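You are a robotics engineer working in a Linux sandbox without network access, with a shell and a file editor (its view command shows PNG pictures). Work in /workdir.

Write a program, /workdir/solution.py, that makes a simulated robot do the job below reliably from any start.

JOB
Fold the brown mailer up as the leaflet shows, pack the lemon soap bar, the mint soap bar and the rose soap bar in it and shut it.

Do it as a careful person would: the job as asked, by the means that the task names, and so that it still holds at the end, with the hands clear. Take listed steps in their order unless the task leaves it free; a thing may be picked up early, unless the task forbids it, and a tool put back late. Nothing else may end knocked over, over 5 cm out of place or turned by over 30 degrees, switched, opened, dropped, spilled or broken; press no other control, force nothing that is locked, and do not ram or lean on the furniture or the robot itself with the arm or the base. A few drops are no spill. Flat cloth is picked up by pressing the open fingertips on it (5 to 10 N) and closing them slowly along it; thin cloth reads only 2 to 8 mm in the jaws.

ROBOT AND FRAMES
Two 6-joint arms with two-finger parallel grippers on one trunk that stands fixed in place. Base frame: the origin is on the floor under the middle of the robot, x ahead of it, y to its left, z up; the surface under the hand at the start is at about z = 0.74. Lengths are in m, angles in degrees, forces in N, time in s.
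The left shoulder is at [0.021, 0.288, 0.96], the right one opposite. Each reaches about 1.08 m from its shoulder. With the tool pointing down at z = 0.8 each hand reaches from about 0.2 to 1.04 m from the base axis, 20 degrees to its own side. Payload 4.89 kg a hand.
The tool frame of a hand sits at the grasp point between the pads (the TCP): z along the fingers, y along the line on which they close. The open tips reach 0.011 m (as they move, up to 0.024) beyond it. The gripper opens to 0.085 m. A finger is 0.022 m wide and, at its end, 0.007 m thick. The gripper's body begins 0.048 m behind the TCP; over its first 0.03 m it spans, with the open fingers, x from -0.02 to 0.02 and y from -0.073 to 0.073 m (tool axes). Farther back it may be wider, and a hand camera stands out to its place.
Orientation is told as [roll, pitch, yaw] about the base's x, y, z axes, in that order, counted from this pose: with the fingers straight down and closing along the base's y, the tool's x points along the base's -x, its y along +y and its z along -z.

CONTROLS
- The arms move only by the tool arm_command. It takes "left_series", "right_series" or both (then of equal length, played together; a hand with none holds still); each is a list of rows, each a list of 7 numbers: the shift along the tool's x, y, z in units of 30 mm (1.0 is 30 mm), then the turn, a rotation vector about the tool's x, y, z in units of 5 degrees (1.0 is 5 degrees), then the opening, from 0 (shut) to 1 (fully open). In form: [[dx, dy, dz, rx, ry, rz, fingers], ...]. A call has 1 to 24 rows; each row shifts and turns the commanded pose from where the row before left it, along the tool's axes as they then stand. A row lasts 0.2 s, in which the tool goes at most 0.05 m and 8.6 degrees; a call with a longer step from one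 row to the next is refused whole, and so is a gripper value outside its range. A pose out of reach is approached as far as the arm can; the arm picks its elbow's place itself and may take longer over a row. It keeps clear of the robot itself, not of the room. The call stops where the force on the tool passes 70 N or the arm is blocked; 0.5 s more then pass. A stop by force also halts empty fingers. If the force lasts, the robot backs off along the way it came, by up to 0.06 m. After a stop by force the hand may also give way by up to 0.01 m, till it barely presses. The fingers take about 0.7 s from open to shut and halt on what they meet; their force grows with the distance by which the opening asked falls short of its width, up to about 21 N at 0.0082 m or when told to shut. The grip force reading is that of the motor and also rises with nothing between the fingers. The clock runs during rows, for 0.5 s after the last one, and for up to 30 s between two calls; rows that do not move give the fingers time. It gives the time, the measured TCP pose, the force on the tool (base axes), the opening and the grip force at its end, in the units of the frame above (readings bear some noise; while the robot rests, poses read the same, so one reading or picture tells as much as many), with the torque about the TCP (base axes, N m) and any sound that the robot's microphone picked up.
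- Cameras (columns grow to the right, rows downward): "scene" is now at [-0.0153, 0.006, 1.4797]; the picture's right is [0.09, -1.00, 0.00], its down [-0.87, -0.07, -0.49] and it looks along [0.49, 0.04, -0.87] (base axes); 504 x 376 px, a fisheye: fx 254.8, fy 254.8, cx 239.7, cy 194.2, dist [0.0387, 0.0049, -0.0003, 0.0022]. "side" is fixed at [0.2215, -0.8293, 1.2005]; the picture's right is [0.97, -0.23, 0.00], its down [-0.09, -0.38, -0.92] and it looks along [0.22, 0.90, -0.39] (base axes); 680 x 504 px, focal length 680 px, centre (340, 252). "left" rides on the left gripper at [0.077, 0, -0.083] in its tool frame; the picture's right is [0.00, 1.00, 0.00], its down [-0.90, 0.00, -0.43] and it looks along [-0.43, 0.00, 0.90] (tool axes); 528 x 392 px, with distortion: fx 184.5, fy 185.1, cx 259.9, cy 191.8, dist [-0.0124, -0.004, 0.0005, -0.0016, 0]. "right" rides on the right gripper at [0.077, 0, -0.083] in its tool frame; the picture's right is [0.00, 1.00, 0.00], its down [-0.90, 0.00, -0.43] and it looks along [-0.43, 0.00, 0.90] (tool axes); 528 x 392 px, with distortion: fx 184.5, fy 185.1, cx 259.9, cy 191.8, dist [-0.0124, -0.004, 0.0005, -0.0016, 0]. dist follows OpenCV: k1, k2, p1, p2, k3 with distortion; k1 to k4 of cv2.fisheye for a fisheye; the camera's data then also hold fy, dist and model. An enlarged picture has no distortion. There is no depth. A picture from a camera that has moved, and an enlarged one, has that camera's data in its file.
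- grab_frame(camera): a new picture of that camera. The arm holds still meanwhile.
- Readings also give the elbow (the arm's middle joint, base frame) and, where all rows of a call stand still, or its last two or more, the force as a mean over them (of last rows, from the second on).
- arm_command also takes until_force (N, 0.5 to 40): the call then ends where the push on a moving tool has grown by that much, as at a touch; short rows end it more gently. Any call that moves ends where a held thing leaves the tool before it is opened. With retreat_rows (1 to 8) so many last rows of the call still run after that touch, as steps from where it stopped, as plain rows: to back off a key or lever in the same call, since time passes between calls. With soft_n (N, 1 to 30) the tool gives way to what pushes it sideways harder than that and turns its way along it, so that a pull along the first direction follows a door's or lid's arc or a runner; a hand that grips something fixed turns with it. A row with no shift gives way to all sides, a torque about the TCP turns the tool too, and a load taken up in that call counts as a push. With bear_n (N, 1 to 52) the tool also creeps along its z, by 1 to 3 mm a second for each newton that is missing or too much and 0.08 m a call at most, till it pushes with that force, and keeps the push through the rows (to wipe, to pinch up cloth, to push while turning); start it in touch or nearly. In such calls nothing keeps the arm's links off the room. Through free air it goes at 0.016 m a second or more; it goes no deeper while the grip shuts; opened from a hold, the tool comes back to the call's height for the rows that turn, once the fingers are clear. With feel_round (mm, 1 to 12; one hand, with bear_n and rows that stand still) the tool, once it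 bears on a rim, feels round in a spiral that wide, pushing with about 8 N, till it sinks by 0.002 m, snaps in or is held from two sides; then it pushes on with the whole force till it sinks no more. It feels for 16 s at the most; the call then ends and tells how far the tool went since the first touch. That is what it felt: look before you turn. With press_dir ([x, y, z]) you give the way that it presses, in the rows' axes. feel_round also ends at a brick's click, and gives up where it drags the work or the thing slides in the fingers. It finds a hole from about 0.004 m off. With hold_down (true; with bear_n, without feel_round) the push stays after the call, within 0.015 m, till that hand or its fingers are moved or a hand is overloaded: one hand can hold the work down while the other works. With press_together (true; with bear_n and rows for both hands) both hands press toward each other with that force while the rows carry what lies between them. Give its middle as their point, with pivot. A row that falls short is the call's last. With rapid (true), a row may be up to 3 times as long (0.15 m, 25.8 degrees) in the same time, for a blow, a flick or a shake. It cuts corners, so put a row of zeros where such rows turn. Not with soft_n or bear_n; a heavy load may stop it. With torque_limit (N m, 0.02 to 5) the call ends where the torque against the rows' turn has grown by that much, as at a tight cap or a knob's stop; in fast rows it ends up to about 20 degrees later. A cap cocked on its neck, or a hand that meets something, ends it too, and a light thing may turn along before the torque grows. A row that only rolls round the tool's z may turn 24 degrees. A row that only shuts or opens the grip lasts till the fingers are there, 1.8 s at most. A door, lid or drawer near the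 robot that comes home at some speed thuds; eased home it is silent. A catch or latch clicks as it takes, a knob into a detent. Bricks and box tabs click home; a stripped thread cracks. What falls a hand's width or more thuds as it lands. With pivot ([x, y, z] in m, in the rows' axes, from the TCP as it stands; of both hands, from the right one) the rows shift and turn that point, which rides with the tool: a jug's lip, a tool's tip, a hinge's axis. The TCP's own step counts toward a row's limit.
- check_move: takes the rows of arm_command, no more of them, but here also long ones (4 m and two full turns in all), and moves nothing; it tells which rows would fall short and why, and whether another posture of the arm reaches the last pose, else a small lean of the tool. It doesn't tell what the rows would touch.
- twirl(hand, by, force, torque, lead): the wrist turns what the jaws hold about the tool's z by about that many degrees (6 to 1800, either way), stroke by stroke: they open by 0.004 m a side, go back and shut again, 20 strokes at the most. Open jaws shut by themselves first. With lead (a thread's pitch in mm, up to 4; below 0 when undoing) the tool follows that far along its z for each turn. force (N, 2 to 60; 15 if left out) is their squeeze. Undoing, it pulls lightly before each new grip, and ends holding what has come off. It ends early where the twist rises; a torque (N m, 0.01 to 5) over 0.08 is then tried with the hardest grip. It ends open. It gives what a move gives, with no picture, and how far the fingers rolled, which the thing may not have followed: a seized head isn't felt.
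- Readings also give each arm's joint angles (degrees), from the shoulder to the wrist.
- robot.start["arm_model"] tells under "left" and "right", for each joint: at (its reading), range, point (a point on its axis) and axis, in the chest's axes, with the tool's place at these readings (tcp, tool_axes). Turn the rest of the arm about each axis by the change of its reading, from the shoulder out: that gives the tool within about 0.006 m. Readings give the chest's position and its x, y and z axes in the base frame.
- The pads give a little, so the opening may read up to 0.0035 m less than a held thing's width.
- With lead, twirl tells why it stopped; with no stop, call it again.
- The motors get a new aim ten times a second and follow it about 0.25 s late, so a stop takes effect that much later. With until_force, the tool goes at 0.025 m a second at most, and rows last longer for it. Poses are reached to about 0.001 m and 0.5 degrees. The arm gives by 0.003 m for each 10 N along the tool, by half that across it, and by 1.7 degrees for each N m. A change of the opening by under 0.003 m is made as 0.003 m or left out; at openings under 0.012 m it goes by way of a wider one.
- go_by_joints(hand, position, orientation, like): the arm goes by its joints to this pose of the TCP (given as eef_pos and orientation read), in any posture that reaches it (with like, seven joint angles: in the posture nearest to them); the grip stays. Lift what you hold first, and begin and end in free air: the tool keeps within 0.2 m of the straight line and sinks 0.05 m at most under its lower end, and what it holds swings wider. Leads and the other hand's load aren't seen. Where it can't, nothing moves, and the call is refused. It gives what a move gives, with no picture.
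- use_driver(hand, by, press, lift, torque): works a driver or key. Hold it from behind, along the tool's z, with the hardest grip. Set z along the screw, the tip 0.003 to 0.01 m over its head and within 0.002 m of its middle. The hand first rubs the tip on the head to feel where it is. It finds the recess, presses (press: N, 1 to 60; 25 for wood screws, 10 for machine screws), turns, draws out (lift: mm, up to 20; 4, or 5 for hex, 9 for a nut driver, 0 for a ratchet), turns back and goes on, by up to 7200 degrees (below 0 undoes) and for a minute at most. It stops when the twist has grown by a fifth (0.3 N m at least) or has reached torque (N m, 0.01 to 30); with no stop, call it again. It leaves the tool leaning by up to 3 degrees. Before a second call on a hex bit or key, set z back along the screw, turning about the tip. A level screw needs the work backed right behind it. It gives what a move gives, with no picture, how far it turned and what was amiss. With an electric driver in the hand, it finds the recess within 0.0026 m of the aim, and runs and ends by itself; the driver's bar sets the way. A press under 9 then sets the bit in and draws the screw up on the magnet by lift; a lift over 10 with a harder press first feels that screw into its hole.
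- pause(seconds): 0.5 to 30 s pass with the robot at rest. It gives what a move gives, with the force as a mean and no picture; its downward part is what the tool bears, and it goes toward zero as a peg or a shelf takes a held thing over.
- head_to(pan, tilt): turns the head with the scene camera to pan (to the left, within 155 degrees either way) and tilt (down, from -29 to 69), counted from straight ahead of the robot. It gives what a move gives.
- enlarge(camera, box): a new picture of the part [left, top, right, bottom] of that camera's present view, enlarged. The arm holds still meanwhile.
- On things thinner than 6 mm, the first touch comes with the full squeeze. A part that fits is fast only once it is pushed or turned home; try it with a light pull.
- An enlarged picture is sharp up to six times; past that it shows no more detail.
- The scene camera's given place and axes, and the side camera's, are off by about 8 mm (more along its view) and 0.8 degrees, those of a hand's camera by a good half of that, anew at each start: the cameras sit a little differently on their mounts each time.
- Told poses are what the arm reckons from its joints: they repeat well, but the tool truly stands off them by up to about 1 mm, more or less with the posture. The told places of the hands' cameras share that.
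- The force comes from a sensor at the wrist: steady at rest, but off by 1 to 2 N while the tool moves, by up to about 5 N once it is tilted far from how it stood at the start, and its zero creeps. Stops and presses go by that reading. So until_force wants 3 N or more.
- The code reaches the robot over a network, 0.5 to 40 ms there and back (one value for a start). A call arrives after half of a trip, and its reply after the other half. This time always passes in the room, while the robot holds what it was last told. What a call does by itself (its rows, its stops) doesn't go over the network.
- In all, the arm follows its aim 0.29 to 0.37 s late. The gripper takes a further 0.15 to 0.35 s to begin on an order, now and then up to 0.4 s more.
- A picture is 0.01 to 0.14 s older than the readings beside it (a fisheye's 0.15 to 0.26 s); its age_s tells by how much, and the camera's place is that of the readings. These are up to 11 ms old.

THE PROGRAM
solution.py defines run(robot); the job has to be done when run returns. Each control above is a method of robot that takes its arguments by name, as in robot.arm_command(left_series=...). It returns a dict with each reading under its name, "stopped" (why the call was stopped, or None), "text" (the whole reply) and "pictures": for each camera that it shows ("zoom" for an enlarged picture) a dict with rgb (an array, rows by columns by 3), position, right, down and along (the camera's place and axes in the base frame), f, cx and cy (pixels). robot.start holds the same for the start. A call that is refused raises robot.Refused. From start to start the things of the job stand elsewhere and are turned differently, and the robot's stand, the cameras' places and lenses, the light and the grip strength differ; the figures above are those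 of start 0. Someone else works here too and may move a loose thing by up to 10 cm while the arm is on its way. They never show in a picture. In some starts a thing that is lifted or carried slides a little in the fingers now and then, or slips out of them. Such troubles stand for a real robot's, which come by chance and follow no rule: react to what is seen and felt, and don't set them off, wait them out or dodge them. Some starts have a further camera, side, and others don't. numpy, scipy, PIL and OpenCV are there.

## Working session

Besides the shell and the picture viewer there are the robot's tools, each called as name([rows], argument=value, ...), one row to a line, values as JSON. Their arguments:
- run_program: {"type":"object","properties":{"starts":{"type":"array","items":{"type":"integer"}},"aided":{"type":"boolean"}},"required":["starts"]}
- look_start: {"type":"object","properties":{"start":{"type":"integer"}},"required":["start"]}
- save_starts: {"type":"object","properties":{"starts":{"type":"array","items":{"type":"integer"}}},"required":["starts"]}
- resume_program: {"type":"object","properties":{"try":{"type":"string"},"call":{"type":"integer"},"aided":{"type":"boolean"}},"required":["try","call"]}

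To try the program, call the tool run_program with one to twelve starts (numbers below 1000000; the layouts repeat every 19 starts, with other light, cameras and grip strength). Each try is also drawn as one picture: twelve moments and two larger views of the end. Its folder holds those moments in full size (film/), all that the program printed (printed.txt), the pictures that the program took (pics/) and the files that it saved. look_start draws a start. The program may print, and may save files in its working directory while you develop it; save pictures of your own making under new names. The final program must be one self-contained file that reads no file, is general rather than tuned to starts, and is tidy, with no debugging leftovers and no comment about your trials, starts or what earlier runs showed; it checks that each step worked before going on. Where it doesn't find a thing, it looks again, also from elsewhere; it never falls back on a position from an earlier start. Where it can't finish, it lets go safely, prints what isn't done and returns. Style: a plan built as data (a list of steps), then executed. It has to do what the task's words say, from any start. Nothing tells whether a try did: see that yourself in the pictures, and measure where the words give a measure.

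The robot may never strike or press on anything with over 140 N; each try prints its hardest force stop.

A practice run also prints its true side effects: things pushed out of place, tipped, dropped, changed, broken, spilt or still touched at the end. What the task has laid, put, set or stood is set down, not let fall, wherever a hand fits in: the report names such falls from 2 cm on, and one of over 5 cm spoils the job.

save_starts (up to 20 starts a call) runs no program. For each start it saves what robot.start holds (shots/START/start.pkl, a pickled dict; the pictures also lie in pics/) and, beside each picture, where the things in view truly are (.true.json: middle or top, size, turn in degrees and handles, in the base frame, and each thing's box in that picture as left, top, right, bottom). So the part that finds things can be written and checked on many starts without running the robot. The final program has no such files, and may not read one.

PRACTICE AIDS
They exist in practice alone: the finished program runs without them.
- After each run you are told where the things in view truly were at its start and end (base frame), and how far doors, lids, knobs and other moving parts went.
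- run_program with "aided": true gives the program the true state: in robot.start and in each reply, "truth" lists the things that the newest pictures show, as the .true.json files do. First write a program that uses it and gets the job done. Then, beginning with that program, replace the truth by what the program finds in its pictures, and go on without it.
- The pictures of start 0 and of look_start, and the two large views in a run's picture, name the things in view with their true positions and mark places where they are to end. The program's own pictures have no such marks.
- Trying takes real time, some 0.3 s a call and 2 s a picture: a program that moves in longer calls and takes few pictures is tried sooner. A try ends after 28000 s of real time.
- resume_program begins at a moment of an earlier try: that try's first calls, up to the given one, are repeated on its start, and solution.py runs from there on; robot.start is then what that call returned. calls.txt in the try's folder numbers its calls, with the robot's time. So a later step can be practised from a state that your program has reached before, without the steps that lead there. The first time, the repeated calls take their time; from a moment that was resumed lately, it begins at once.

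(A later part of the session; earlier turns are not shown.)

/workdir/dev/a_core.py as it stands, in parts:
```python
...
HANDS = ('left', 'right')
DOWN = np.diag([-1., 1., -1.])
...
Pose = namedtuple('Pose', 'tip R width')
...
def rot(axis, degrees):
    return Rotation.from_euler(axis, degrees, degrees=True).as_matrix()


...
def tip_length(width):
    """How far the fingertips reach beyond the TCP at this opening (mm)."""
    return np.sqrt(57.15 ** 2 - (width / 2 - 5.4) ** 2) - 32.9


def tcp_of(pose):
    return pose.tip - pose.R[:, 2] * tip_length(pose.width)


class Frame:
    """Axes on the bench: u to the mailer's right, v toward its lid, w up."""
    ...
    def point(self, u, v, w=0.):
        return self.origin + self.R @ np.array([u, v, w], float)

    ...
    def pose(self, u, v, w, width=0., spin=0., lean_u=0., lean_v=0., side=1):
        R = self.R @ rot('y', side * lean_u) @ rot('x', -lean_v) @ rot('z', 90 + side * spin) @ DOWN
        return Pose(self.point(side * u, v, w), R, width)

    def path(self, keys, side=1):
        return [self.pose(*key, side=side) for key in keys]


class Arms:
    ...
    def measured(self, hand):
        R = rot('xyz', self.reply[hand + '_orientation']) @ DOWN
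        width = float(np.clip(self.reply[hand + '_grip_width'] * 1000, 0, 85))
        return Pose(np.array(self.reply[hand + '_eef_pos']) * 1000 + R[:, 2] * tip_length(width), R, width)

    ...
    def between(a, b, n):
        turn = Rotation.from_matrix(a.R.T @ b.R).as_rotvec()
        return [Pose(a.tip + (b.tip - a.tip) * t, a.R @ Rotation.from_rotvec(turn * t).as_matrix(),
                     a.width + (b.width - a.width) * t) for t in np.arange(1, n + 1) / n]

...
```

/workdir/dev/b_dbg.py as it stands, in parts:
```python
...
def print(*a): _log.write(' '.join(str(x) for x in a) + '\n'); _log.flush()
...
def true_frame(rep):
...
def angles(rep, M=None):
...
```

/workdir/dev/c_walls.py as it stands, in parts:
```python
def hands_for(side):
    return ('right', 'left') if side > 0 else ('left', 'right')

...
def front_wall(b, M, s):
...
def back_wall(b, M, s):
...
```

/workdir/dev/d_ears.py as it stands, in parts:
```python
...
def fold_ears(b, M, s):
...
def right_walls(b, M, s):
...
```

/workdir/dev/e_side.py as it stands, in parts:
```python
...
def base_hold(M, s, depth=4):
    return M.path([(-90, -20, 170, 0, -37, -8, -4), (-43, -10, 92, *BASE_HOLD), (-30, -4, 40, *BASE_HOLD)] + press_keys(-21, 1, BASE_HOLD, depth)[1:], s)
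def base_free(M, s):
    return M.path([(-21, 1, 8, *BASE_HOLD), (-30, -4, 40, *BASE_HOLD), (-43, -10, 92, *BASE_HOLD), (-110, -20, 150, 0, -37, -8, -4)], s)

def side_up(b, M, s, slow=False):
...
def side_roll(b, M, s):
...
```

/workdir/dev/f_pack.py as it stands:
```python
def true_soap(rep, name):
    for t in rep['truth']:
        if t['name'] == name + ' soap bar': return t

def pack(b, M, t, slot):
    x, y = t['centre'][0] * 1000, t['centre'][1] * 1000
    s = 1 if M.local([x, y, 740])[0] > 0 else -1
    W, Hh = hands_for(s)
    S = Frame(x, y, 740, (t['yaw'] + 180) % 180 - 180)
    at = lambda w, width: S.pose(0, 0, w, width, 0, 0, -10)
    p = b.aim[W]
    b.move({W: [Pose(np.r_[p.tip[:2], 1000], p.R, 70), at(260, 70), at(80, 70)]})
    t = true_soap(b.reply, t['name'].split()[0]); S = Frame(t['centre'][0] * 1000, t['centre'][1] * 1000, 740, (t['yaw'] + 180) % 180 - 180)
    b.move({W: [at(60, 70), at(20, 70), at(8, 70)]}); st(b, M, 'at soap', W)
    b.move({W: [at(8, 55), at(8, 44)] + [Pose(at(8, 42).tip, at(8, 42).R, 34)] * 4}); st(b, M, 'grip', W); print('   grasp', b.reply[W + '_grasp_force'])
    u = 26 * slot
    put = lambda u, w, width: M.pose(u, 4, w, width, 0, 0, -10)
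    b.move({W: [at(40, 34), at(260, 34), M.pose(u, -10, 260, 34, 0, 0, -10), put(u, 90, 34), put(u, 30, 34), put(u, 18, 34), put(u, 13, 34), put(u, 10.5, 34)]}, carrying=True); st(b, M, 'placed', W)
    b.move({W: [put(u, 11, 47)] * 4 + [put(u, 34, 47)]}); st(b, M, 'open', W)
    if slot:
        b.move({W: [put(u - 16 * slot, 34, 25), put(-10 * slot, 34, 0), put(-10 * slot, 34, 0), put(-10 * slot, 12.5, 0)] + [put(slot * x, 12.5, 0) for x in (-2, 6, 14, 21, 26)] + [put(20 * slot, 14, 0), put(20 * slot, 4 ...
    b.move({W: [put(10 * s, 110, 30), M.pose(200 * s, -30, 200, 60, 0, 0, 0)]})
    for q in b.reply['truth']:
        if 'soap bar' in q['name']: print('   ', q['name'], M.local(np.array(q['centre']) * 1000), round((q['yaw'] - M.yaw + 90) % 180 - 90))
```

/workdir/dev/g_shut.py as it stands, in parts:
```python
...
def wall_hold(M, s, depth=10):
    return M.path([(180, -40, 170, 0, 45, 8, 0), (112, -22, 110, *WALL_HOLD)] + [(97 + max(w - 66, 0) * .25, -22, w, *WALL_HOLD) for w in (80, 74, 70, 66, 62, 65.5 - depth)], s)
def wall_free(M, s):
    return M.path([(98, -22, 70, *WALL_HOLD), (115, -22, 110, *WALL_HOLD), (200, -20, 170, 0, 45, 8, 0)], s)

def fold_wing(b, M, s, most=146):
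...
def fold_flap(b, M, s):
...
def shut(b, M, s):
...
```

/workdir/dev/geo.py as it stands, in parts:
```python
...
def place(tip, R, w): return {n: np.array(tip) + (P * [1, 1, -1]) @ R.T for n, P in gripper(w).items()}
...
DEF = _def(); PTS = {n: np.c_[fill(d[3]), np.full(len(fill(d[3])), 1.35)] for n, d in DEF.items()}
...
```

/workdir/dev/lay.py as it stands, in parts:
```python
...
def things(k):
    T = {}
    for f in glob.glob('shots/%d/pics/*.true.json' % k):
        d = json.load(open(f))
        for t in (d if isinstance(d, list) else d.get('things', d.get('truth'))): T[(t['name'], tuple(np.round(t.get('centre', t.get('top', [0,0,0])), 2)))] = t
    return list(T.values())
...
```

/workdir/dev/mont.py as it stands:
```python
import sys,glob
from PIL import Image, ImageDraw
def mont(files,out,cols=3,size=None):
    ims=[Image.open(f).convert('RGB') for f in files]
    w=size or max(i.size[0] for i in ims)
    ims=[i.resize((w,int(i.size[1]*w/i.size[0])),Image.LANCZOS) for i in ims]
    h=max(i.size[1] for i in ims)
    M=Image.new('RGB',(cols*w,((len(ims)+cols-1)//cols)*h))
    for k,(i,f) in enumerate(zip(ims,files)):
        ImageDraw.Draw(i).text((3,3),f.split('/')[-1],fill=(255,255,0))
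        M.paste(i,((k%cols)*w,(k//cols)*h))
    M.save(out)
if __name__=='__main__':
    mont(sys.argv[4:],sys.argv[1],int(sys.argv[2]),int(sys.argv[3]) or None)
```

run_program(starts=[13,32,51], aided=true)

```text
start 13: the program ran to its end; ended at 29 s after 12 calls; force stops 0; side effects: none; picture: runs/052_start13/film.png
truly, at the start (base frame, m): brown mailer middle [0.41, 0.016, 0.741], turned 26.0 degrees; lemon soap bar middle [0.557, 0.284, 0.748], turned 141.0 degrees; brown mailer inside top [0.408, 0.019, 0.743], turned 26.0 degrees; mint soap bar middle [0.576, -0.167, 0.748], turned 154.0 degrees; rose soap bar middle [0.377, -0.224, 0.748], turned -70.0 degrees; filter housing middle [0.565, -0.353, 0.789], turned -90.0 degrees; silt cartridge middle [0.56, -0.435, 0.783], turned -90.0 degrees; filter housing middle [0.475, -0.353, 0.789], turned -90.0 degrees; soap parcel leaflet middle [0.738, 0.106, 0.873], turned -85.0 degrees; mineral cartridge middle [0.48, -0.435, 0.783], turned -90.0 degrees; blue button middle [0.52, 0.38, 0.747], turned -90.0 degrees; filter housing middle [0.385, -0.353, 0.789], turned -90.0 degrees; brown mailer right inner wall middle [0.583, 0.102, 0.741], turned to -0.0 degrees (shut 90.0, open 0.0); brown mailer right wall top middle [0.553, 0.087, 0.741], turned to -0.0 degrees (shut 90.0, open 0.0); red ringed valve middle [0.45, 0.38, 0.774], turned -90.0 degrees; carbon cartridge middle [0.4, -0.435, 0.783], turned -90.0 degrees
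truly, at the end (base frame, m): brown mailer middle [0.362, 0.037, 0.742], turned -65.0 degrees; lemon soap bar middle [0.557, 0.284, 0.748], turned 141.0 degrees; brown mailer inside top [0.365, 0.039, 0.743], turned -65.0 degrees; mint soap bar middle [0.576, -0.167, 0.748], turned 154.0 degrees; rose soap bar middle [0.377, -0.224, 0.748], turned -70.0 degrees; brown mailer left lid wing middle [0.465, 0.203, 0.741], turned to -0.0 degrees (shut 90.0, open 0.0); brown mailer right front ear middle [0.337, -0.1, 0.741], turned to -0.0 degrees (shut 90.0, open 0.0); brown mailer left back ear middle [0.387, 0.174, 0.742], turned to 0.2 degrees (shut 90.0, open 0.0); brown mailer right outer wall middle [0.416, -0.076, 0.742], turned to 0.0 degrees (shut 90.0, open 0.0); brown mailer lid middle [0.51, 0.108, 0.741], turned to 0.0 degrees (shut 90.0, open 0.0); brown mailer front wall middle [0.287, 0.001, 0.742], turned to 0.0 degrees (shut 90.0, open 0.0); brown mailer right wall top middle [0.431, -0.107, 0.742], turned to 0.0 degrees (shut 90.0, open 0.0); brown mailer tuck flap middle [0.58, 0.141, 0.742], turned to 0.3 degrees (shut 90.0, open 0.0); brown mailer right inner wall middle [0.445, -0.138, 0.742], turned to 0.0 degrees (shut 90.0, open 0.0); brown mailer back wall middle [0.437, 0.073, 0.742], turned to -0.0 degrees (shut 90.0, open 0.0); red ringed valve middle [0.45, 0.38, 0.774], turned -90.0 degrees
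truly, parts that move: brown mailer right inner wall turns from 90 (shut) to 0 (open) degrees: -0 at the start, -0 to -0 on the way, 0 at the end; brown mailer right wall top turns from 90 (shut) to 0 (open) degrees: -0 at the start, -0 to -0 on the way, 0 at the end; brown mailer left front ear turns from 90 (shut) to 0 (open) degrees: -0 at the start, -0.1 to -0 on the way, 0 at the end; brown mailer right lid wing turns from 90 (shut) to 0 (open) degrees: 0 at the start, 0 to 0 on the way, 0 at the end; brown mailer left outer wall turns from 90 (shut) to 0 (open) degrees: -0 at the start, -0 to -0 on the way, 0 at the end; brown mailer right back ear turns from 90 (shut) to 0 (open) degrees: 0 at the start, 0 to 0.2 on the way, 0.2 at the end; brown mailer left wall top turns from 90 (shut) to 0 (open) degrees: -0 at the start, -0 to -0 on the way, 0 at the end; brown mailer lid turns from 90 (shut) to 0 (open) degrees: -0 at the start, -0 to -0 on the way, 0 at the end

start 32: the program ran to its end; ended at 29 s after 12 calls; force stops 0; side effects: none; picture: runs/052_start32/film.png
truly, at the start (base frame, m): brown mailer middle [0.41, 0.016, 0.741], turned 26.0 degrees; lemon soap bar middle [0.557, 0.284, 0.748], turned 140.0 degrees; brown mailer inside top [0.408, 0.019, 0.743], turned 26.0 degrees; mint soap bar middle [0.576, -0.168, 0.748], turned 154.0 degrees; rose soap bar middle [0.377, -0.225, 0.748], turned -70.0 degrees; soap parcel leaflet middle [0.738, 0.105, 0.873], turned -85.0 degrees; filter housing middle [0.565, -0.353, 0.789], turned -90.0 degrees; filter housing middle [0.475, -0.353, 0.789], turned -90.0 degrees; filter housing middle [0.385, -0.353, 0.789], turned -90.0 degrees; silt cartridge middle [0.56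, -0.435, 0.783], turned -90.0 degrees; brown mailer right inner wall middle [0.583, 0.102, 0.741], turned to -0.0 degrees (shut 90.0, open 0.0); mineral cartridge middle [0.48, -0.435, 0.783], turned -90.0 degrees; blue button middle [0.52, 0.38, 0.747], turned -90.0 degrees; brown mailer right wall top middle [0.553, 0.086, 0.741], turned to -0.0 degrees (shut 90.0, open 0.0); carbon cartridge middle [0.4, -0.435, 0.783], turned -90.0 degrees; brown mailer right back ear middle [0.474, 0.139, 0.741], turned to 0.0 degrees (shut 90.0, open 0.0)
truly, at the end (base frame, m): brown mailer middle [0.362, 0.039, 0.742], turned -67.0 degrees; lemon soap bar middle [0.557, 0.284, 0.748], turned 140.0 degrees; brown mailer inside top [0.366, 0.041, 0.743], turned -67.0 degrees; mint soap bar middle [0.576, -0.168, 0.748], turned 154.0 degrees; rose soap bar middle [0.377, -0.225, 0.748], turned -70.0 degrees; brown mailer left lid wing middle [0.473, 0.199, 0.741], turned to -0.0 degrees (shut 90.0, open 0.0); brown mailer right front ear middle [0.33, -0.096, 0.742], turned to -0.0 degrees (shut 90.0, open 0.0); brown mailer left back ear middle [0.394, 0.174, 0.742], turned to 0.2 degrees (shut 90.0, open 0.0); brown mailer right outer wall middle [0.41, -0.076, 0.742], turned to 0.0 degrees (shut 90.0, open 0.0); brown mailer lid middle [0.514, 0.102, 0.741], turned to 0.0 degrees (shut 90.0, open 0.0); brown mailer front wall middle [0.286, 0.008, 0.742], turned to 0.0 degrees (shut 90.0, open 0.0); brown mailer right wall top middle [0.423, -0.108, 0.742], turned to 0.0 degrees (shut 90.0, open 0.0); brown mailer tuck flap middle [0.586, 0.132, 0.742], turned to 0.5 degrees (shut 90.0, open 0.0); brown mailer right inner wall middle [0.436, -0.14, 0.742], turned to 0.0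 degrees (shut 90.0, open 0.0); brown mailer back wall middle [0.439, 0.071, 0.742], turned to -0.0 degrees (shut 90.0, open 0.0); red ringed valve middle [0.45, 0.38, 0.774], turned -90.0 degrees
truly, parts that move: brown mailer right inner wall turns from 90 (shut) to 0 (open) degrees: -0 at the start, -0 to -0 on the way, 0 at the end; brown mailer right wall top turns from 90 (shut) to 0 (open) degrees: -0 at the start, -0 to -0 on the way, 0 at the end; brown mailer right back ear turns from 90 (shut) to 0 (open) degrees: 0 at the start, 0 to 0.2 on the way, 0.2 at the end; brown mailer right lid wing turns from 90 (shut) to 0 (open) degrees: 0 at the start, 0 to 0 on the way, -0 at the end; brown mailer left front ear turns from 90 (shut) to 0 (open) degrees: -0 at the start, -0.1 to -0 on the way, 0 at the end; brown mailer left outer wall turns from 90 (shut) to 0 (open) degrees: -0 at the start, -0 to 0.1 on the way, 0 at the end; brown mailer left wall top turns from 90 (shut) to 0 (open) degrees: -0 at the start, -0 to -0 on the way, -0 at the end; brown mailer lid turns from 90 (shut) to 0 (open) degrees: -0 at the start, -0 to -0 on the way, 0 at the end

start 51: the program ran to its end; ended at 18 s after 7 calls; force stops 1, the hardest at 70 N; side effects: parcel front is still touched; parcel left dust is still touched; picture: runs/052_start51/film.png
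truly, at the start (base frame, m): brown mailer middle [0.41, 0.016, 0.741], turned 26.0 degrees; lemon soap bar middle [0.557, 0.284, 0.748], turned 140.0 degrees; brown mailer inside top [0.408, 0.019, 0.743], turned 26.0 degrees; mint soap bar middle [0.576, -0.168, 0.748], turned 154.0 degrees; rose soap bar middle [0.377, -0.225, 0.748], turned -70.0 degrees; soap parcel leaflet middle [0.738, 0.105, 0.873], turned -85.0 degrees; filter housing middle [0.565, -0.353, 0.789], turned -90.0 degrees; blue button middle [0.52, 0.38, 0.747], turned -90.0 degrees; filter housing middle [0.475, -0.353, 0.789], turned -90.0 degrees; brown mailer right inner wall middle [0.583, 0.102, 0.741], turned to -0.0 degrees (shut 90.0, open 0.0); red button middle [0.52, 0.438, 0.747], turned -90.0 degrees; red ringed valve middle [0.45, 0.38, 0.774], turned -90.0 degrees; brown mailer right wall top middle [0.553, 0.086, 0.741], turned to -0.0 degrees (shut 90.0, open 0.0); silt cartridge middle [0.56, -0.435, 0.783], turned -90.0 degrees; brown mailer right back ear middle [0.474, 0.139, 0.741], turned to 0.0 degrees (shut 90.0, open 0.0); brown mailer right lid wing middle [0.431, 0.209, 0.741], turned to 0.0 degrees (shut 90.0, open 0.0)
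truly, at the end (base frame, m): brown mailer middle [0.38, 0.014, 0.742], turned -28.0 degrees; lemon soap bar middle [0.557, 0.284, 0.748], turned 140.0 degrees; brown mailer inside top [0.382, 0.017, 0.743], turned -28.0 degrees; mint soap bar middle [0.576, -0.168, 0.748], turned 154.0 degrees; rose soap bar middle [0.377, -0.225, 0.748], turned -70.0 degrees; brown mailer left lid wing middle [0.365, 0.208, 0.741], turned to 0.0 degrees (shut 90.0, open 0.0); brown mailer right front ear middle [0.441, -0.111, 0.742], turned to 0.1 degrees (shut 90.0, open 0.0); brown mailer front wall middle [0.341, -0.059, 0.742], turned to -0.1 degrees (shut 90.0, open 0.0); brown mailer left back ear middle [0.32, 0.139, 0.742], turned to 0.1 degrees (shut 90.0, open 0.0); brown mailer lid middle [0.458, 0.159, 0.741], turned to -0.0 degrees (shut 90.0, open 0.0); brown mailer right outer wall middle [0.49, -0.045, 0.742], turned to 0.0 degrees (shut 90.0, open 0.0); brown mailer tuck flap middle [0.495, 0.227, 0.742], turned to 0.3 degrees (shut 90.0, open 0.0); brown mailer right wall top middle [0.521, -0.062, 0.742], turned to 0.0 degrees (shut 90.0, open 0.0); brown mailer back wall middle [0.419, 0.087, 0.742], turned to 0.0 degrees (shut 90.0, open 0.0); brown mailer right inner wall middle [0.551, -0.078, 0.742], turned to 0.0 degrees (shut 90.0, open 0.0); red ringed valve middle [0.45, 0.38, 0.774], turned -90.0 degrees
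truly, parts that move: brown mailer right inner wall turns from 90 (shut) to 0 (open) degrees: -0 at the start, -0 to -0 on the way, 0 at the end; brown mailer right wall top turns from 90 (shut) to 0 (open) degrees: -0 at the start, -0 to -0 on the way, 0 at the end; brown mailer right back ear turns from 90 (shut) to 0 (open) degrees: 0 at the start, 0 to 0.1 on the way, 0.1 at the end; brown mailer right lid wing turns from 90 (shut) to 0 (open) degrees: 0 at the start, 0 to 0 on the way, 0 at the end; brown mailer left front ear turns from 90 (shut) to 0 (open) degrees: -0 at the start, -0.1 to -0 on the way, 0 at the end; brown mailer left outer wall turns from 90 (shut) to 0 (open) degrees: -0 at the start, -0 to 0.1 on the way, 0.1 at the end; brown mailer left wall top turns from 90 (shut) to 0 (open) degrees: -0 at the start, -0.1 to -0 on the way, -0.1 at the end; brown mailer lid turns from 90 (shut) to 0 (open) degrees: -0 at the start, -0 to -0 on the way, -0 at the end
```

```bash
cd /workdir; dev/l 3 300
```

```text
runs/052_start13
  pair (np.float64(52.196236223768025), (-112, -83), (105, 170))
  press [array([-1.1,  0.1,  6.8]), array([-1.5,  0.4,  8.2])]
  drag [array([-2.5,  2.5,  7.6]), array([ 1.6, -1.5,  6.6])]
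  turn -30.1 of -38.0 [5.5 0.8 0. ]
  pair (np.float64(36.938435019453344), (112, -83), (-105, 170))
  press [array([-1.4,  1.1, 13. ]), array([-2.1, -0.1, 11.1])]
  drag [array([-5.7,  0.7, 14.2]), array([ 5.4, -1.7, 11.2])]
  turn -25.8 of -38.0 [14.3  8.7  0. ]
  pair (np.float64(26.905278250295982), (112, -83), (-105, 170))
  press [array([-1.2,  0.9, 19.4]), array([-3.1, -0.9, 19.8])]
  drag [array([-8.,  4., 21.]), array([ 6. , -3.1, 18.8])]
  turn -34.9 of -38.0 [2.6 3.3 0. ]
ALL 
END 29.2
12 29.2 s arm_command
runs/052_start32
  pair (np.float64(52.243636450446715), (-112, -83), (105, 170))
  press [array([-2. ,  0.2,  6.4]), array([-0.6,  0.5,  5.8])]
  drag [array([-1.1,  3.2,  6.2]), array([ 2., -3.,  6.])]
  turn -31.0 of -38.0 [6.7 0.2 0. ]
  pair (np.float64(35.96642551989322), (112, -83), (-105, 170))
  press [array([-2.7,  0.6, 12.7]), array([-2.1, -0.7,  9.8])]
  drag [array([-6.3,  0.4, 13.6]), array([ 4.3, -0.4, 10. ])]
  turn -27.3 of -38.0 [14.6 10.   0. ]
  pair (np.float64(29.322944822596718), (112, -83), (-105, 170))
  press [array([-4.5,  1.1, 23.3]), array([-3.7, -1.4, 20.3])]
  drag [array([-9.6,  3.3, 21.6]), array([ 4.7, -4.8, 19.5])]
  turn -35.6 of -38.0 [2.2 3.  0. ]
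ALL 
END 28.8
12 28.8 s arm_command
runs/052_start51
  pair (np.float64(52.162097734070905), (-112, -83), (105, 170))
  press [array([-1.2,  0.2,  5.9]), array([-0.5,  0.1,  6.1])]
  drag [array([-1.4,  2.3,  6.8]), array([ 2.7, -3. ,  6.7])]
  turn -31.2 of -38.0 [6.6 0.3 0. ]
  pair (np.float64(35.897423645438394), (112, -83), (-105, 170))
  press [array([-2. ,  0.7, 14.5]), array([-1.9, -1.1, 10.3])]
TROUBLE stopped: stopped in row 15 (left hand): the force on the tool passed its limit at 70 N (the readings are from after the stop); the commanded pose is now the me
at | l -100.0,179.6,3.1 F -0,0,2 | r 78.8,-103.5,3.3 F 0,1,-0 | M0.0,0.0/0.0
ALL 
END 17.7
7 17.7 s arm_command
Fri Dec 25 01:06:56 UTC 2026
```

```bash
cd /workdir; cat runs/052_start51/calls.txt | cut -c1-400; ls runs/052_start51/film; python3 dev/mont.py pics/m.png 3 640 $(ls runs/052_start51/film/*.png | tail -6)
```

```text
1 2.5 s arm_command
2 4.6 s arm_command
3 8.2 s arm_command
4 10.1 s arm_command
5 12.2 s arm_command
6 14.2 s arm_command
7 17.7 s arm_command
00_0s.png
01_0s.png
02_8s.png
03_8s.png
04_8s.png
05_8s.png
06_14s.png
07_14s.png
08_14s.png
09_14s.png
10_18s.png
11_18s.png
```

View /workdir/pics/m.png

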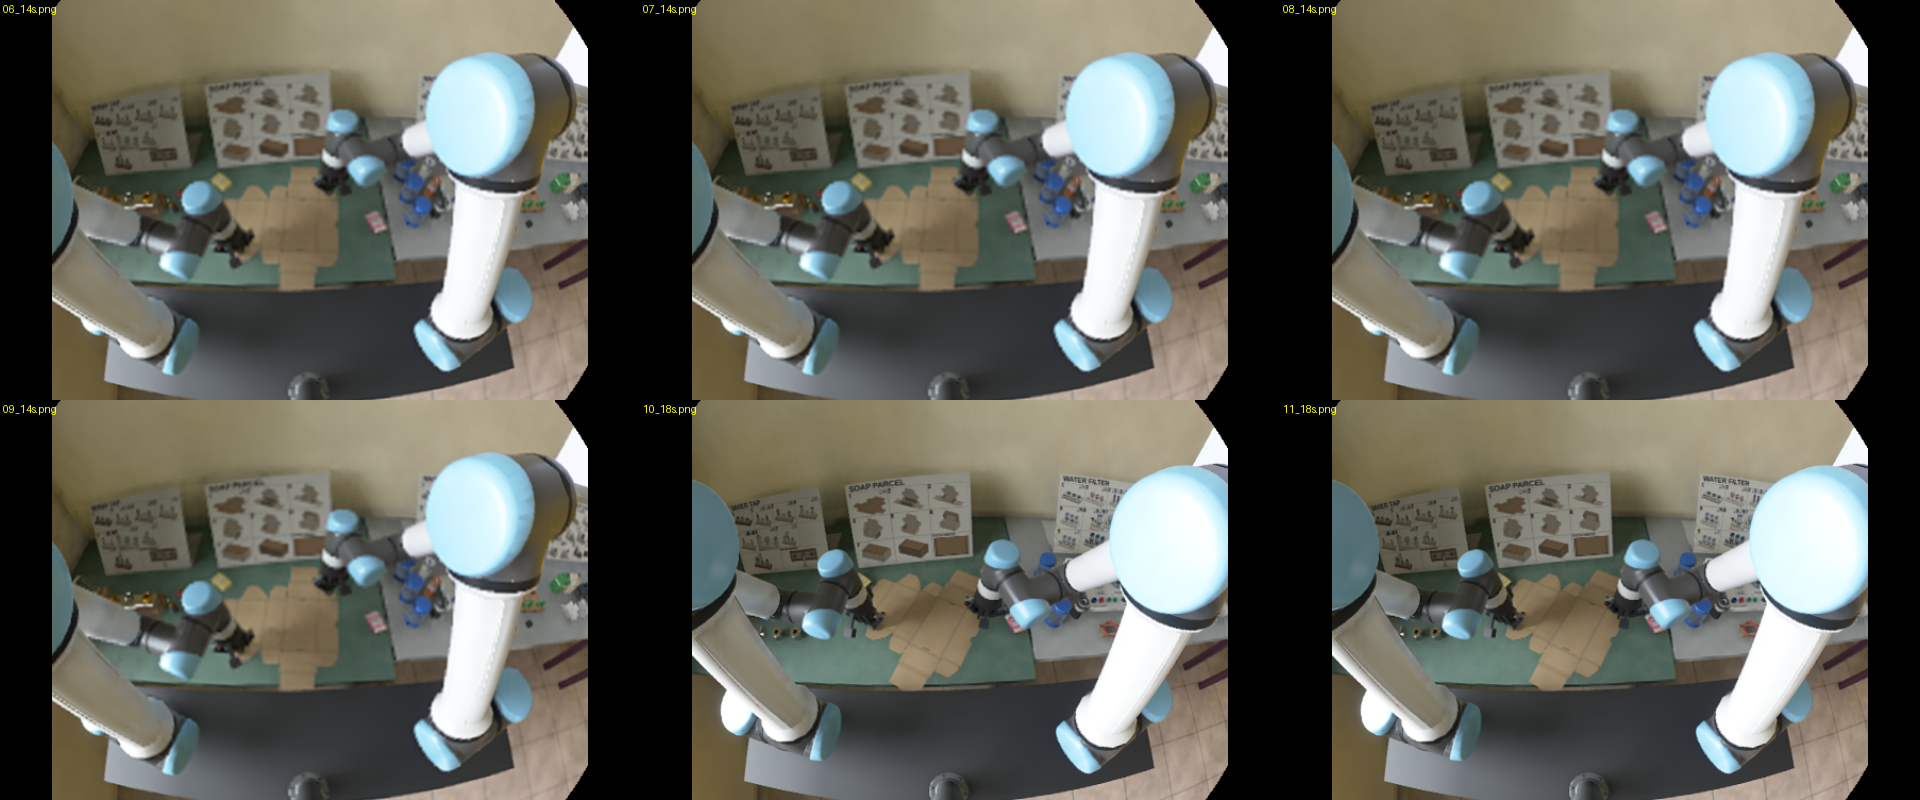

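```bash
cd /workdir; cat > dev/fake.py <<'EOF'
import sys; sys.path.insert(0, '/workdir/dev')
from ik import *
import glob
for f in sorted(glob.glob('/workdir/dev/[c-g]_*.py')): exec(open(f).read())
def st(*a, **k): pass
class Rec:
    def __init__(s): s.log = []; s.reply = {'text': 'click', 'left_grasp_force': 0, 'right_grasp_force': 0}; s.tag = ''
    def move(s, ways, **k):
        for h, w in ways.items(): s.log += [(s.tag, h, p) for p in w]
    def wait(s, t): pass
    def force(s, h): return np.array([11., 0, 0])
def chain(M, fs=-1, bs=-1, ls=-1):
    b = Rec()
    def do(tag, f, *a): b.tag = tag; f(b, M, *a)
    def hold(s): b.tag = 'hold'; b.move({hands_for(s)[0]: base_hold(M, s)})
    do('front', front_wall, fs); do('back', back_wall, bs)
    for s in (-1, 1): hold(-s); do('ears', fold_ears, s)
    do('right', right_walls, 1)
    for s in (1, -1): hold(-s); do('up', side_up, s); do('roll', side_roll, s)
    for s in (1, -1): b.tag = 'whold'; b.move({hands_for(-s)[0]: wall_hold(M, -s)}); do('wing', fold_wing, s)
    do('flap', fold_flap, ls); do('shut', shut, ls)
    return b.log
if __name__ == '__main__':
    from lay import things
    L = chain(Frame(0, 0, 0, 0))
    W = np.array([p.tip - p.R[:, 2] * (242 + tip_length(p.width)) for _, _, p in L]); S = np.array([1 if h == 'left' else -1 for _, h, _ in L]); tags = np.array([t + h[0] for t, h, _ in L])
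    def worst(x, y, yaw):
        P = W @ rot('z', yaw).T + [x, y, 740]; d = np.hypot(P[:, 0] - 60, P[:, 1] - 420 * S)
        return {t: d[tags == t].min() for t in dict.fromkeys(tags)}
    for k in range(19):
        m = [t for t in things(k) if t['name'] == 'brown mailer'][0]
        w = worst(m['centre'][0] * 1000, m['centre'][1] * 1000, m['yaw'])
        print(k, m['centre'][:2], m['yaw'], ' '.join('%s:%.0f' % (t, d) for t, d in w.items() if d < 295))
    for x in (330, 350, 380, 420):
        print('x', x)
        for yaw in range(-115, -60, 10): print(yaw, [int(min(worst(x, y, yaw).values())) for y in range(-120, 161, 40)])
EOF
python3 dev/fake.py
```

```text
0 [0.353, -0.044] -96.0 earsr:280 upr:270 wingr:281 wholdr:283
1 [0.311, -0.013] -103.0 backr:283 earsr:264 rightr:286 upr:223 wingr:216 wholdr:262
2 [0.354, -0.003] -71.0 upl:251 wingl:224
3 [0.451, -0.13] -90.0 
4 [0.363, 0.05] -74.0 earsl:271 upl:238 wholdl:268 wingl:247 shutl:287
5 [0.362, 0.02] -64.0 earsl:282 upl:228 wholdl:281 wingl:185
6 [0.309, -0.052] -78.0 earsr:274 rightr:290 rollr:286 upl:269 wholdr:295 wingl:238
7 [0.367, -0.056] -85.0 
8 [0.479, 0.046] -100.0 
9 [0.486, 0.008] -114.0 
10 [0.423, 0.16] -79.0 frontl:291 earsl:270 rolll:291 wholdl:288
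11 [0.441, -0.025] -116.0 upr:289 wingr:262
12 [0.383, -0.044] -76.0 wingl:293
13 [0.41, 0.016] 26.0 backl:295
14 [0.379, 0.02] -67.0 earsl:295 upl:247 wholdl:293 wingl:220
15 [0.302, 0.054] -85.0 frontl:277 backl:289 earsl:239 upl:224 wholdl:239 wingl:235 flapl:286 shutl:258
16 [0.382, 0.053] -71.0 earsl:279 upl:244 wholdl:276 wingl:246
17 [0.537, 0.042] -97.0 
18 [0.337, 0.144] -112.0 frontl:279 earsl:274 rolll:233 wingr:266 flapl:250 shutl:264
x 330
-115 [149, 157, 156, 165, 182, 206, 235, 221]
-105 [188, 199, 217, 224, 235, 251, 241, 213]
-95 [215, 240, 254, 273, 282, 258, 237, 213]
-85 [237, 258, 282, 273, 254, 240, 215, 196]
-75 [241, 251, 235, 224, 217, 199, 188, 178]
-65 [235, 206, 182, 165, 156, 157, 149, 141]
x 350
-115 [168, 177, 176, 184, 200, 222, 248, 234]
-105 [208, 218, 234, 244, 254, 269, 255, 228]
-95 [232, 255, 273, 290, 298, 274, 255, 227]
-85 [255, 274, 298, 290, 273, 255, 232, 215]
-75 [255, 269, 254, 244, 234, 218, 208, 195]
-65 [248, 222, 200, 184, 176, 177, 168, 161]
x 380
-115 [197, 206, 206, 213, 226, 246, 270, 251]
-105 [238, 246, 261, 273, 282, 296, 277, 253]
-95 [259, 279, 301, 317, 322, 300, 276, 249]
-85 [276, 300, 322, 317, 301, 279, 259, 243]
-75 [277, 296, 282, 273, 261, 246, 238, 222]
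-65 [270, 246, 226, 213, 206, 206, 197, 191]
x 420
-115 [236, 246, 246, 251, 263, 280, 302, 276]
-105 [276, 285, 298, 313, 321, 333, 308, 287]
-95 [295, 313, 335, 353, 355, 333, 306, 281]
-85 [306, 333, 355, 353, 335, 313, 295, 281]
-75 [308, 333, 321, 313, 298, 285, 276, 258]
-65 [302, 280, 263, 251, 246, 246, 236, 231]
```

```bash
cd /workdir; cat > dev/t.py <<'EOF'
from fake import *
import geo
from PIL import Image
L = chain(Frame(0, 0, 0, 0))
H = np.full((400, 400), 255.)
last = {}
for tag, h, p in L:
    ps = Arms.between(last[h][1], p, 3) if h in last and last[h][0] == tag else [p]; last[h] = (tag, p)
    for q in ps:
        P = np.vstack(list(geo.place(q.tip, q.R, q.width).values())); P = P[P[:, 2] < 130]
        i, j = ((400 - P[:, 1]) / 2).astype(int).clip(0, 399), ((P[:, 0] + 400) / 2).astype(int).clip(0, 399)
        np.minimum.at(H, (i, j), P[:, 2])
H = cv2.erode(H, np.ones((3, 3)))
im = np.full((400, 400, 3), 255, np.uint8)
for t, c in ((130, (200, 200, 255)), (100, (120, 200, 120)), (70, (240, 220, 80)), (40, (240, 140, 40)), (20, (220, 30, 30))): im[H < t] = c
im = cv2.resize(im, None, fx=2, fy=2, interpolation=0)
for n, d in geo.DEF.items(): cv2.polylines(im, [np.int32([(u + 400, 400 - v) for u, v in d[3]])], True, (0, 0, 0))
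for k in range(0, 800, 100): im[k, ::4] = 0; im[::4, k] = 0
Image.fromarray(im[:640]).save('pics/r.png')
EOF
python3 dev/t.py
```

```text
(no output)
```

View /workdir/pics/r.png

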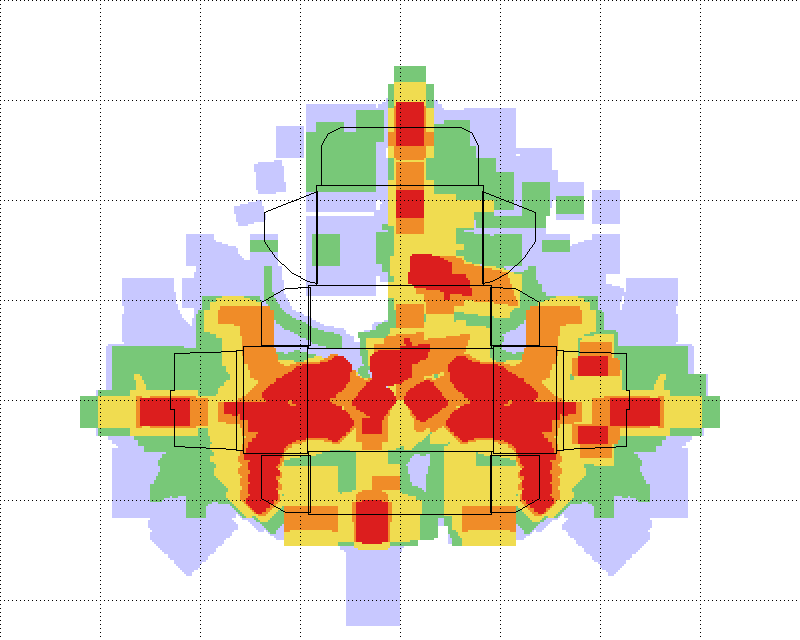

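```bash
cd /workdir; cat >> dev/b_dbg.py <<'EOF'
import pickle
_n = [0]
def keep(b, r, cam, tag):
    p = dict(r['pictures']['zoom' if 'zoom' in r['pictures'] else cam]); p['camera'] = cam; p['tag'] = tag; p['truth'] = r.get('truth')
    if cam in HANDS: m = b.measured(cam); p['tool'] = (tcp_of(m), m.R)
    pickle.dump(p, open('v%02d_%s.pkl' % (_n[0], tag), 'wb')); _n[0] += 1
    return p
def project(c, P):
    P = np.asarray(P, float) / 1000 - np.array(c['position'])
    x, y, z = P @ np.array(c['right']), P @ np.array(c['down']), P @ np.array(c['along']); x, y = x / z, y / z
    r = np.hypot(x, y) + 1e-12; t = np.arctan(r); k = c['dist']; s = t * (1 + k[0] * t ** 2 + k[1] * t ** 4 + k[2] * t ** 6 + k[3] * t ** 8) / r
    return np.stack([c['f'] * x * s + c['cx'], c['f'] * y * s + c['cy']], -1)
def park(b, hs=HANDS):
    b.move({h: [Pose(np.array([410., s * 280, 930]), DOWN, 0)] for h, s in (('left', 1), ('right', -1)) if h in hs})
def shot(b, M, tag, wide=260):
    c = project(b.robot.start['pictures']['scene'], M.point(0, 50, 20)); r = wide * .31
    rep = b.robot.enlarge(camera='scene', box=[int(c[0] - r), int(c[1] - r), int(c[0] + r), int(c[1] + r)]); keep(b, rep, 'scene', tag)
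    print('  shot', tag, angles(rep, M))
    return true_frame(rep)
EOF
cat > dev/x.py <<'EOF'
def main(b):
    M = true_frame(b.reply); park(b); b.wait(.5)
    keep(b, b.robot.grab_frame(camera='scene'), 'scene', 'wide'); M = shot(b, M, 'flat')
    C = Frame(*M.point(0, 50), -90)
    for s in (1, -1):
        h = hands_for(s)[0]
        for u, v, spin in ((90, -50, -60), (-60, -20, 0), (40, 40, 60)):
            b.move({h: [C.pose(u, v, 150, 0, spin, side=s)]}); b.wait(.5); keep(b, b.robot.grab_frame(camera=h), h, 'cal')
        park(b, [h])
    front_wall(b, M, -1); park(b); M = shot(b, M, 'front')
    back_wall(b, M, -1); park(b); M = shot(b, M, 'back')
    def hold(s): b.move({hands_for(s)[0]: base_hold(M, s)})
    def free(s): b.move({hands_for(s)[0]: base_free(M, s)}); park(b)
    for s in (-1, 1):
        hold(-s); M = shot(b, M, 'held'); fold_ears(b, M, s); free(-s); M = shot(b, M, 'ears')
    hold(-1); M = shot(b, M, 'held'); right_walls(b, M, 1); free(-1); M = shot(b, M, 'righted')
    for s in (1, -1):
        hold(-s); M = shot(b, M, 'held'); side_up(b, M, s); side_roll(b, M, s); free(-s); M = shot(b, M, 'side')
    r = b.robot.grab_frame(camera='scene'); keep(b, r, 'scene', 'wide')
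    for name, slot in (('lemon', -1), ('mint', 1), ('rose', 0)):
        pack(b, M, true_soap(b.robot.start, name), slot); park(b); M = shot(b, M, 'pack', 170)
    for s in (1, -1):
        Hh = hands_for(-s)[0]; b.move({Hh: wall_hold(M, -s, 8)}); M = shot(b, M, 'held', 170); fold_wing(b, M, s, 150); b.move({Hh: wall_free(M, -s)}); park(b); M = shot(b, M, 'wing', 170)
    b.move({'right': wall_hold(M, 1, 8)}); M = shot(b, M, 'held', 170)
    fold_flap(b, M, -1); shut(b, M, -1); b.move({'right': wall_free(M, 1)}); park(b); M = shot(b, M, 'shut', 170)
EOF
python3 - <<'EOF'
import re
s=open('/workdir/dev/f_pack.py').read()
s=s.replace("    t = true_soap(b.reply, t['name'].split()[0]);", "    b.wait(.5); r = b.robot.grab_frame(camera=W); keep(b, r, W, 'hover')\n    t = true_soap(r, t['name'].split()[0]) or t;")
s=s.replace("at(260, 34), M.pose(u, -10, 260, 34, 0, 0, -10), put(u, 90, 34), put(u, 30, 34)", "at(260, 34), M.pose(u, -10, 260, 34, 0, 0, -10), put(u, 90, 34)], }, carrying=True); keep(b, b.robot.grab_frame(camera=W), W, 'carry')\n    b.move({W: [put(u, 30, 34)")
s=s.replace("(-2, 6, 14, 21, 26)", "(-2, 6, 14, 19, 22)").replace("put(20 * slot, 14, 0), put(20 * slot, 40, 0)", "put(16 * slot, 14, 0), put(16 * slot, 40, 0)")
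open('/workdir/dev/f_pack.py','w').write(s)
EOF
dev/mk
```

```text
(no output)
```

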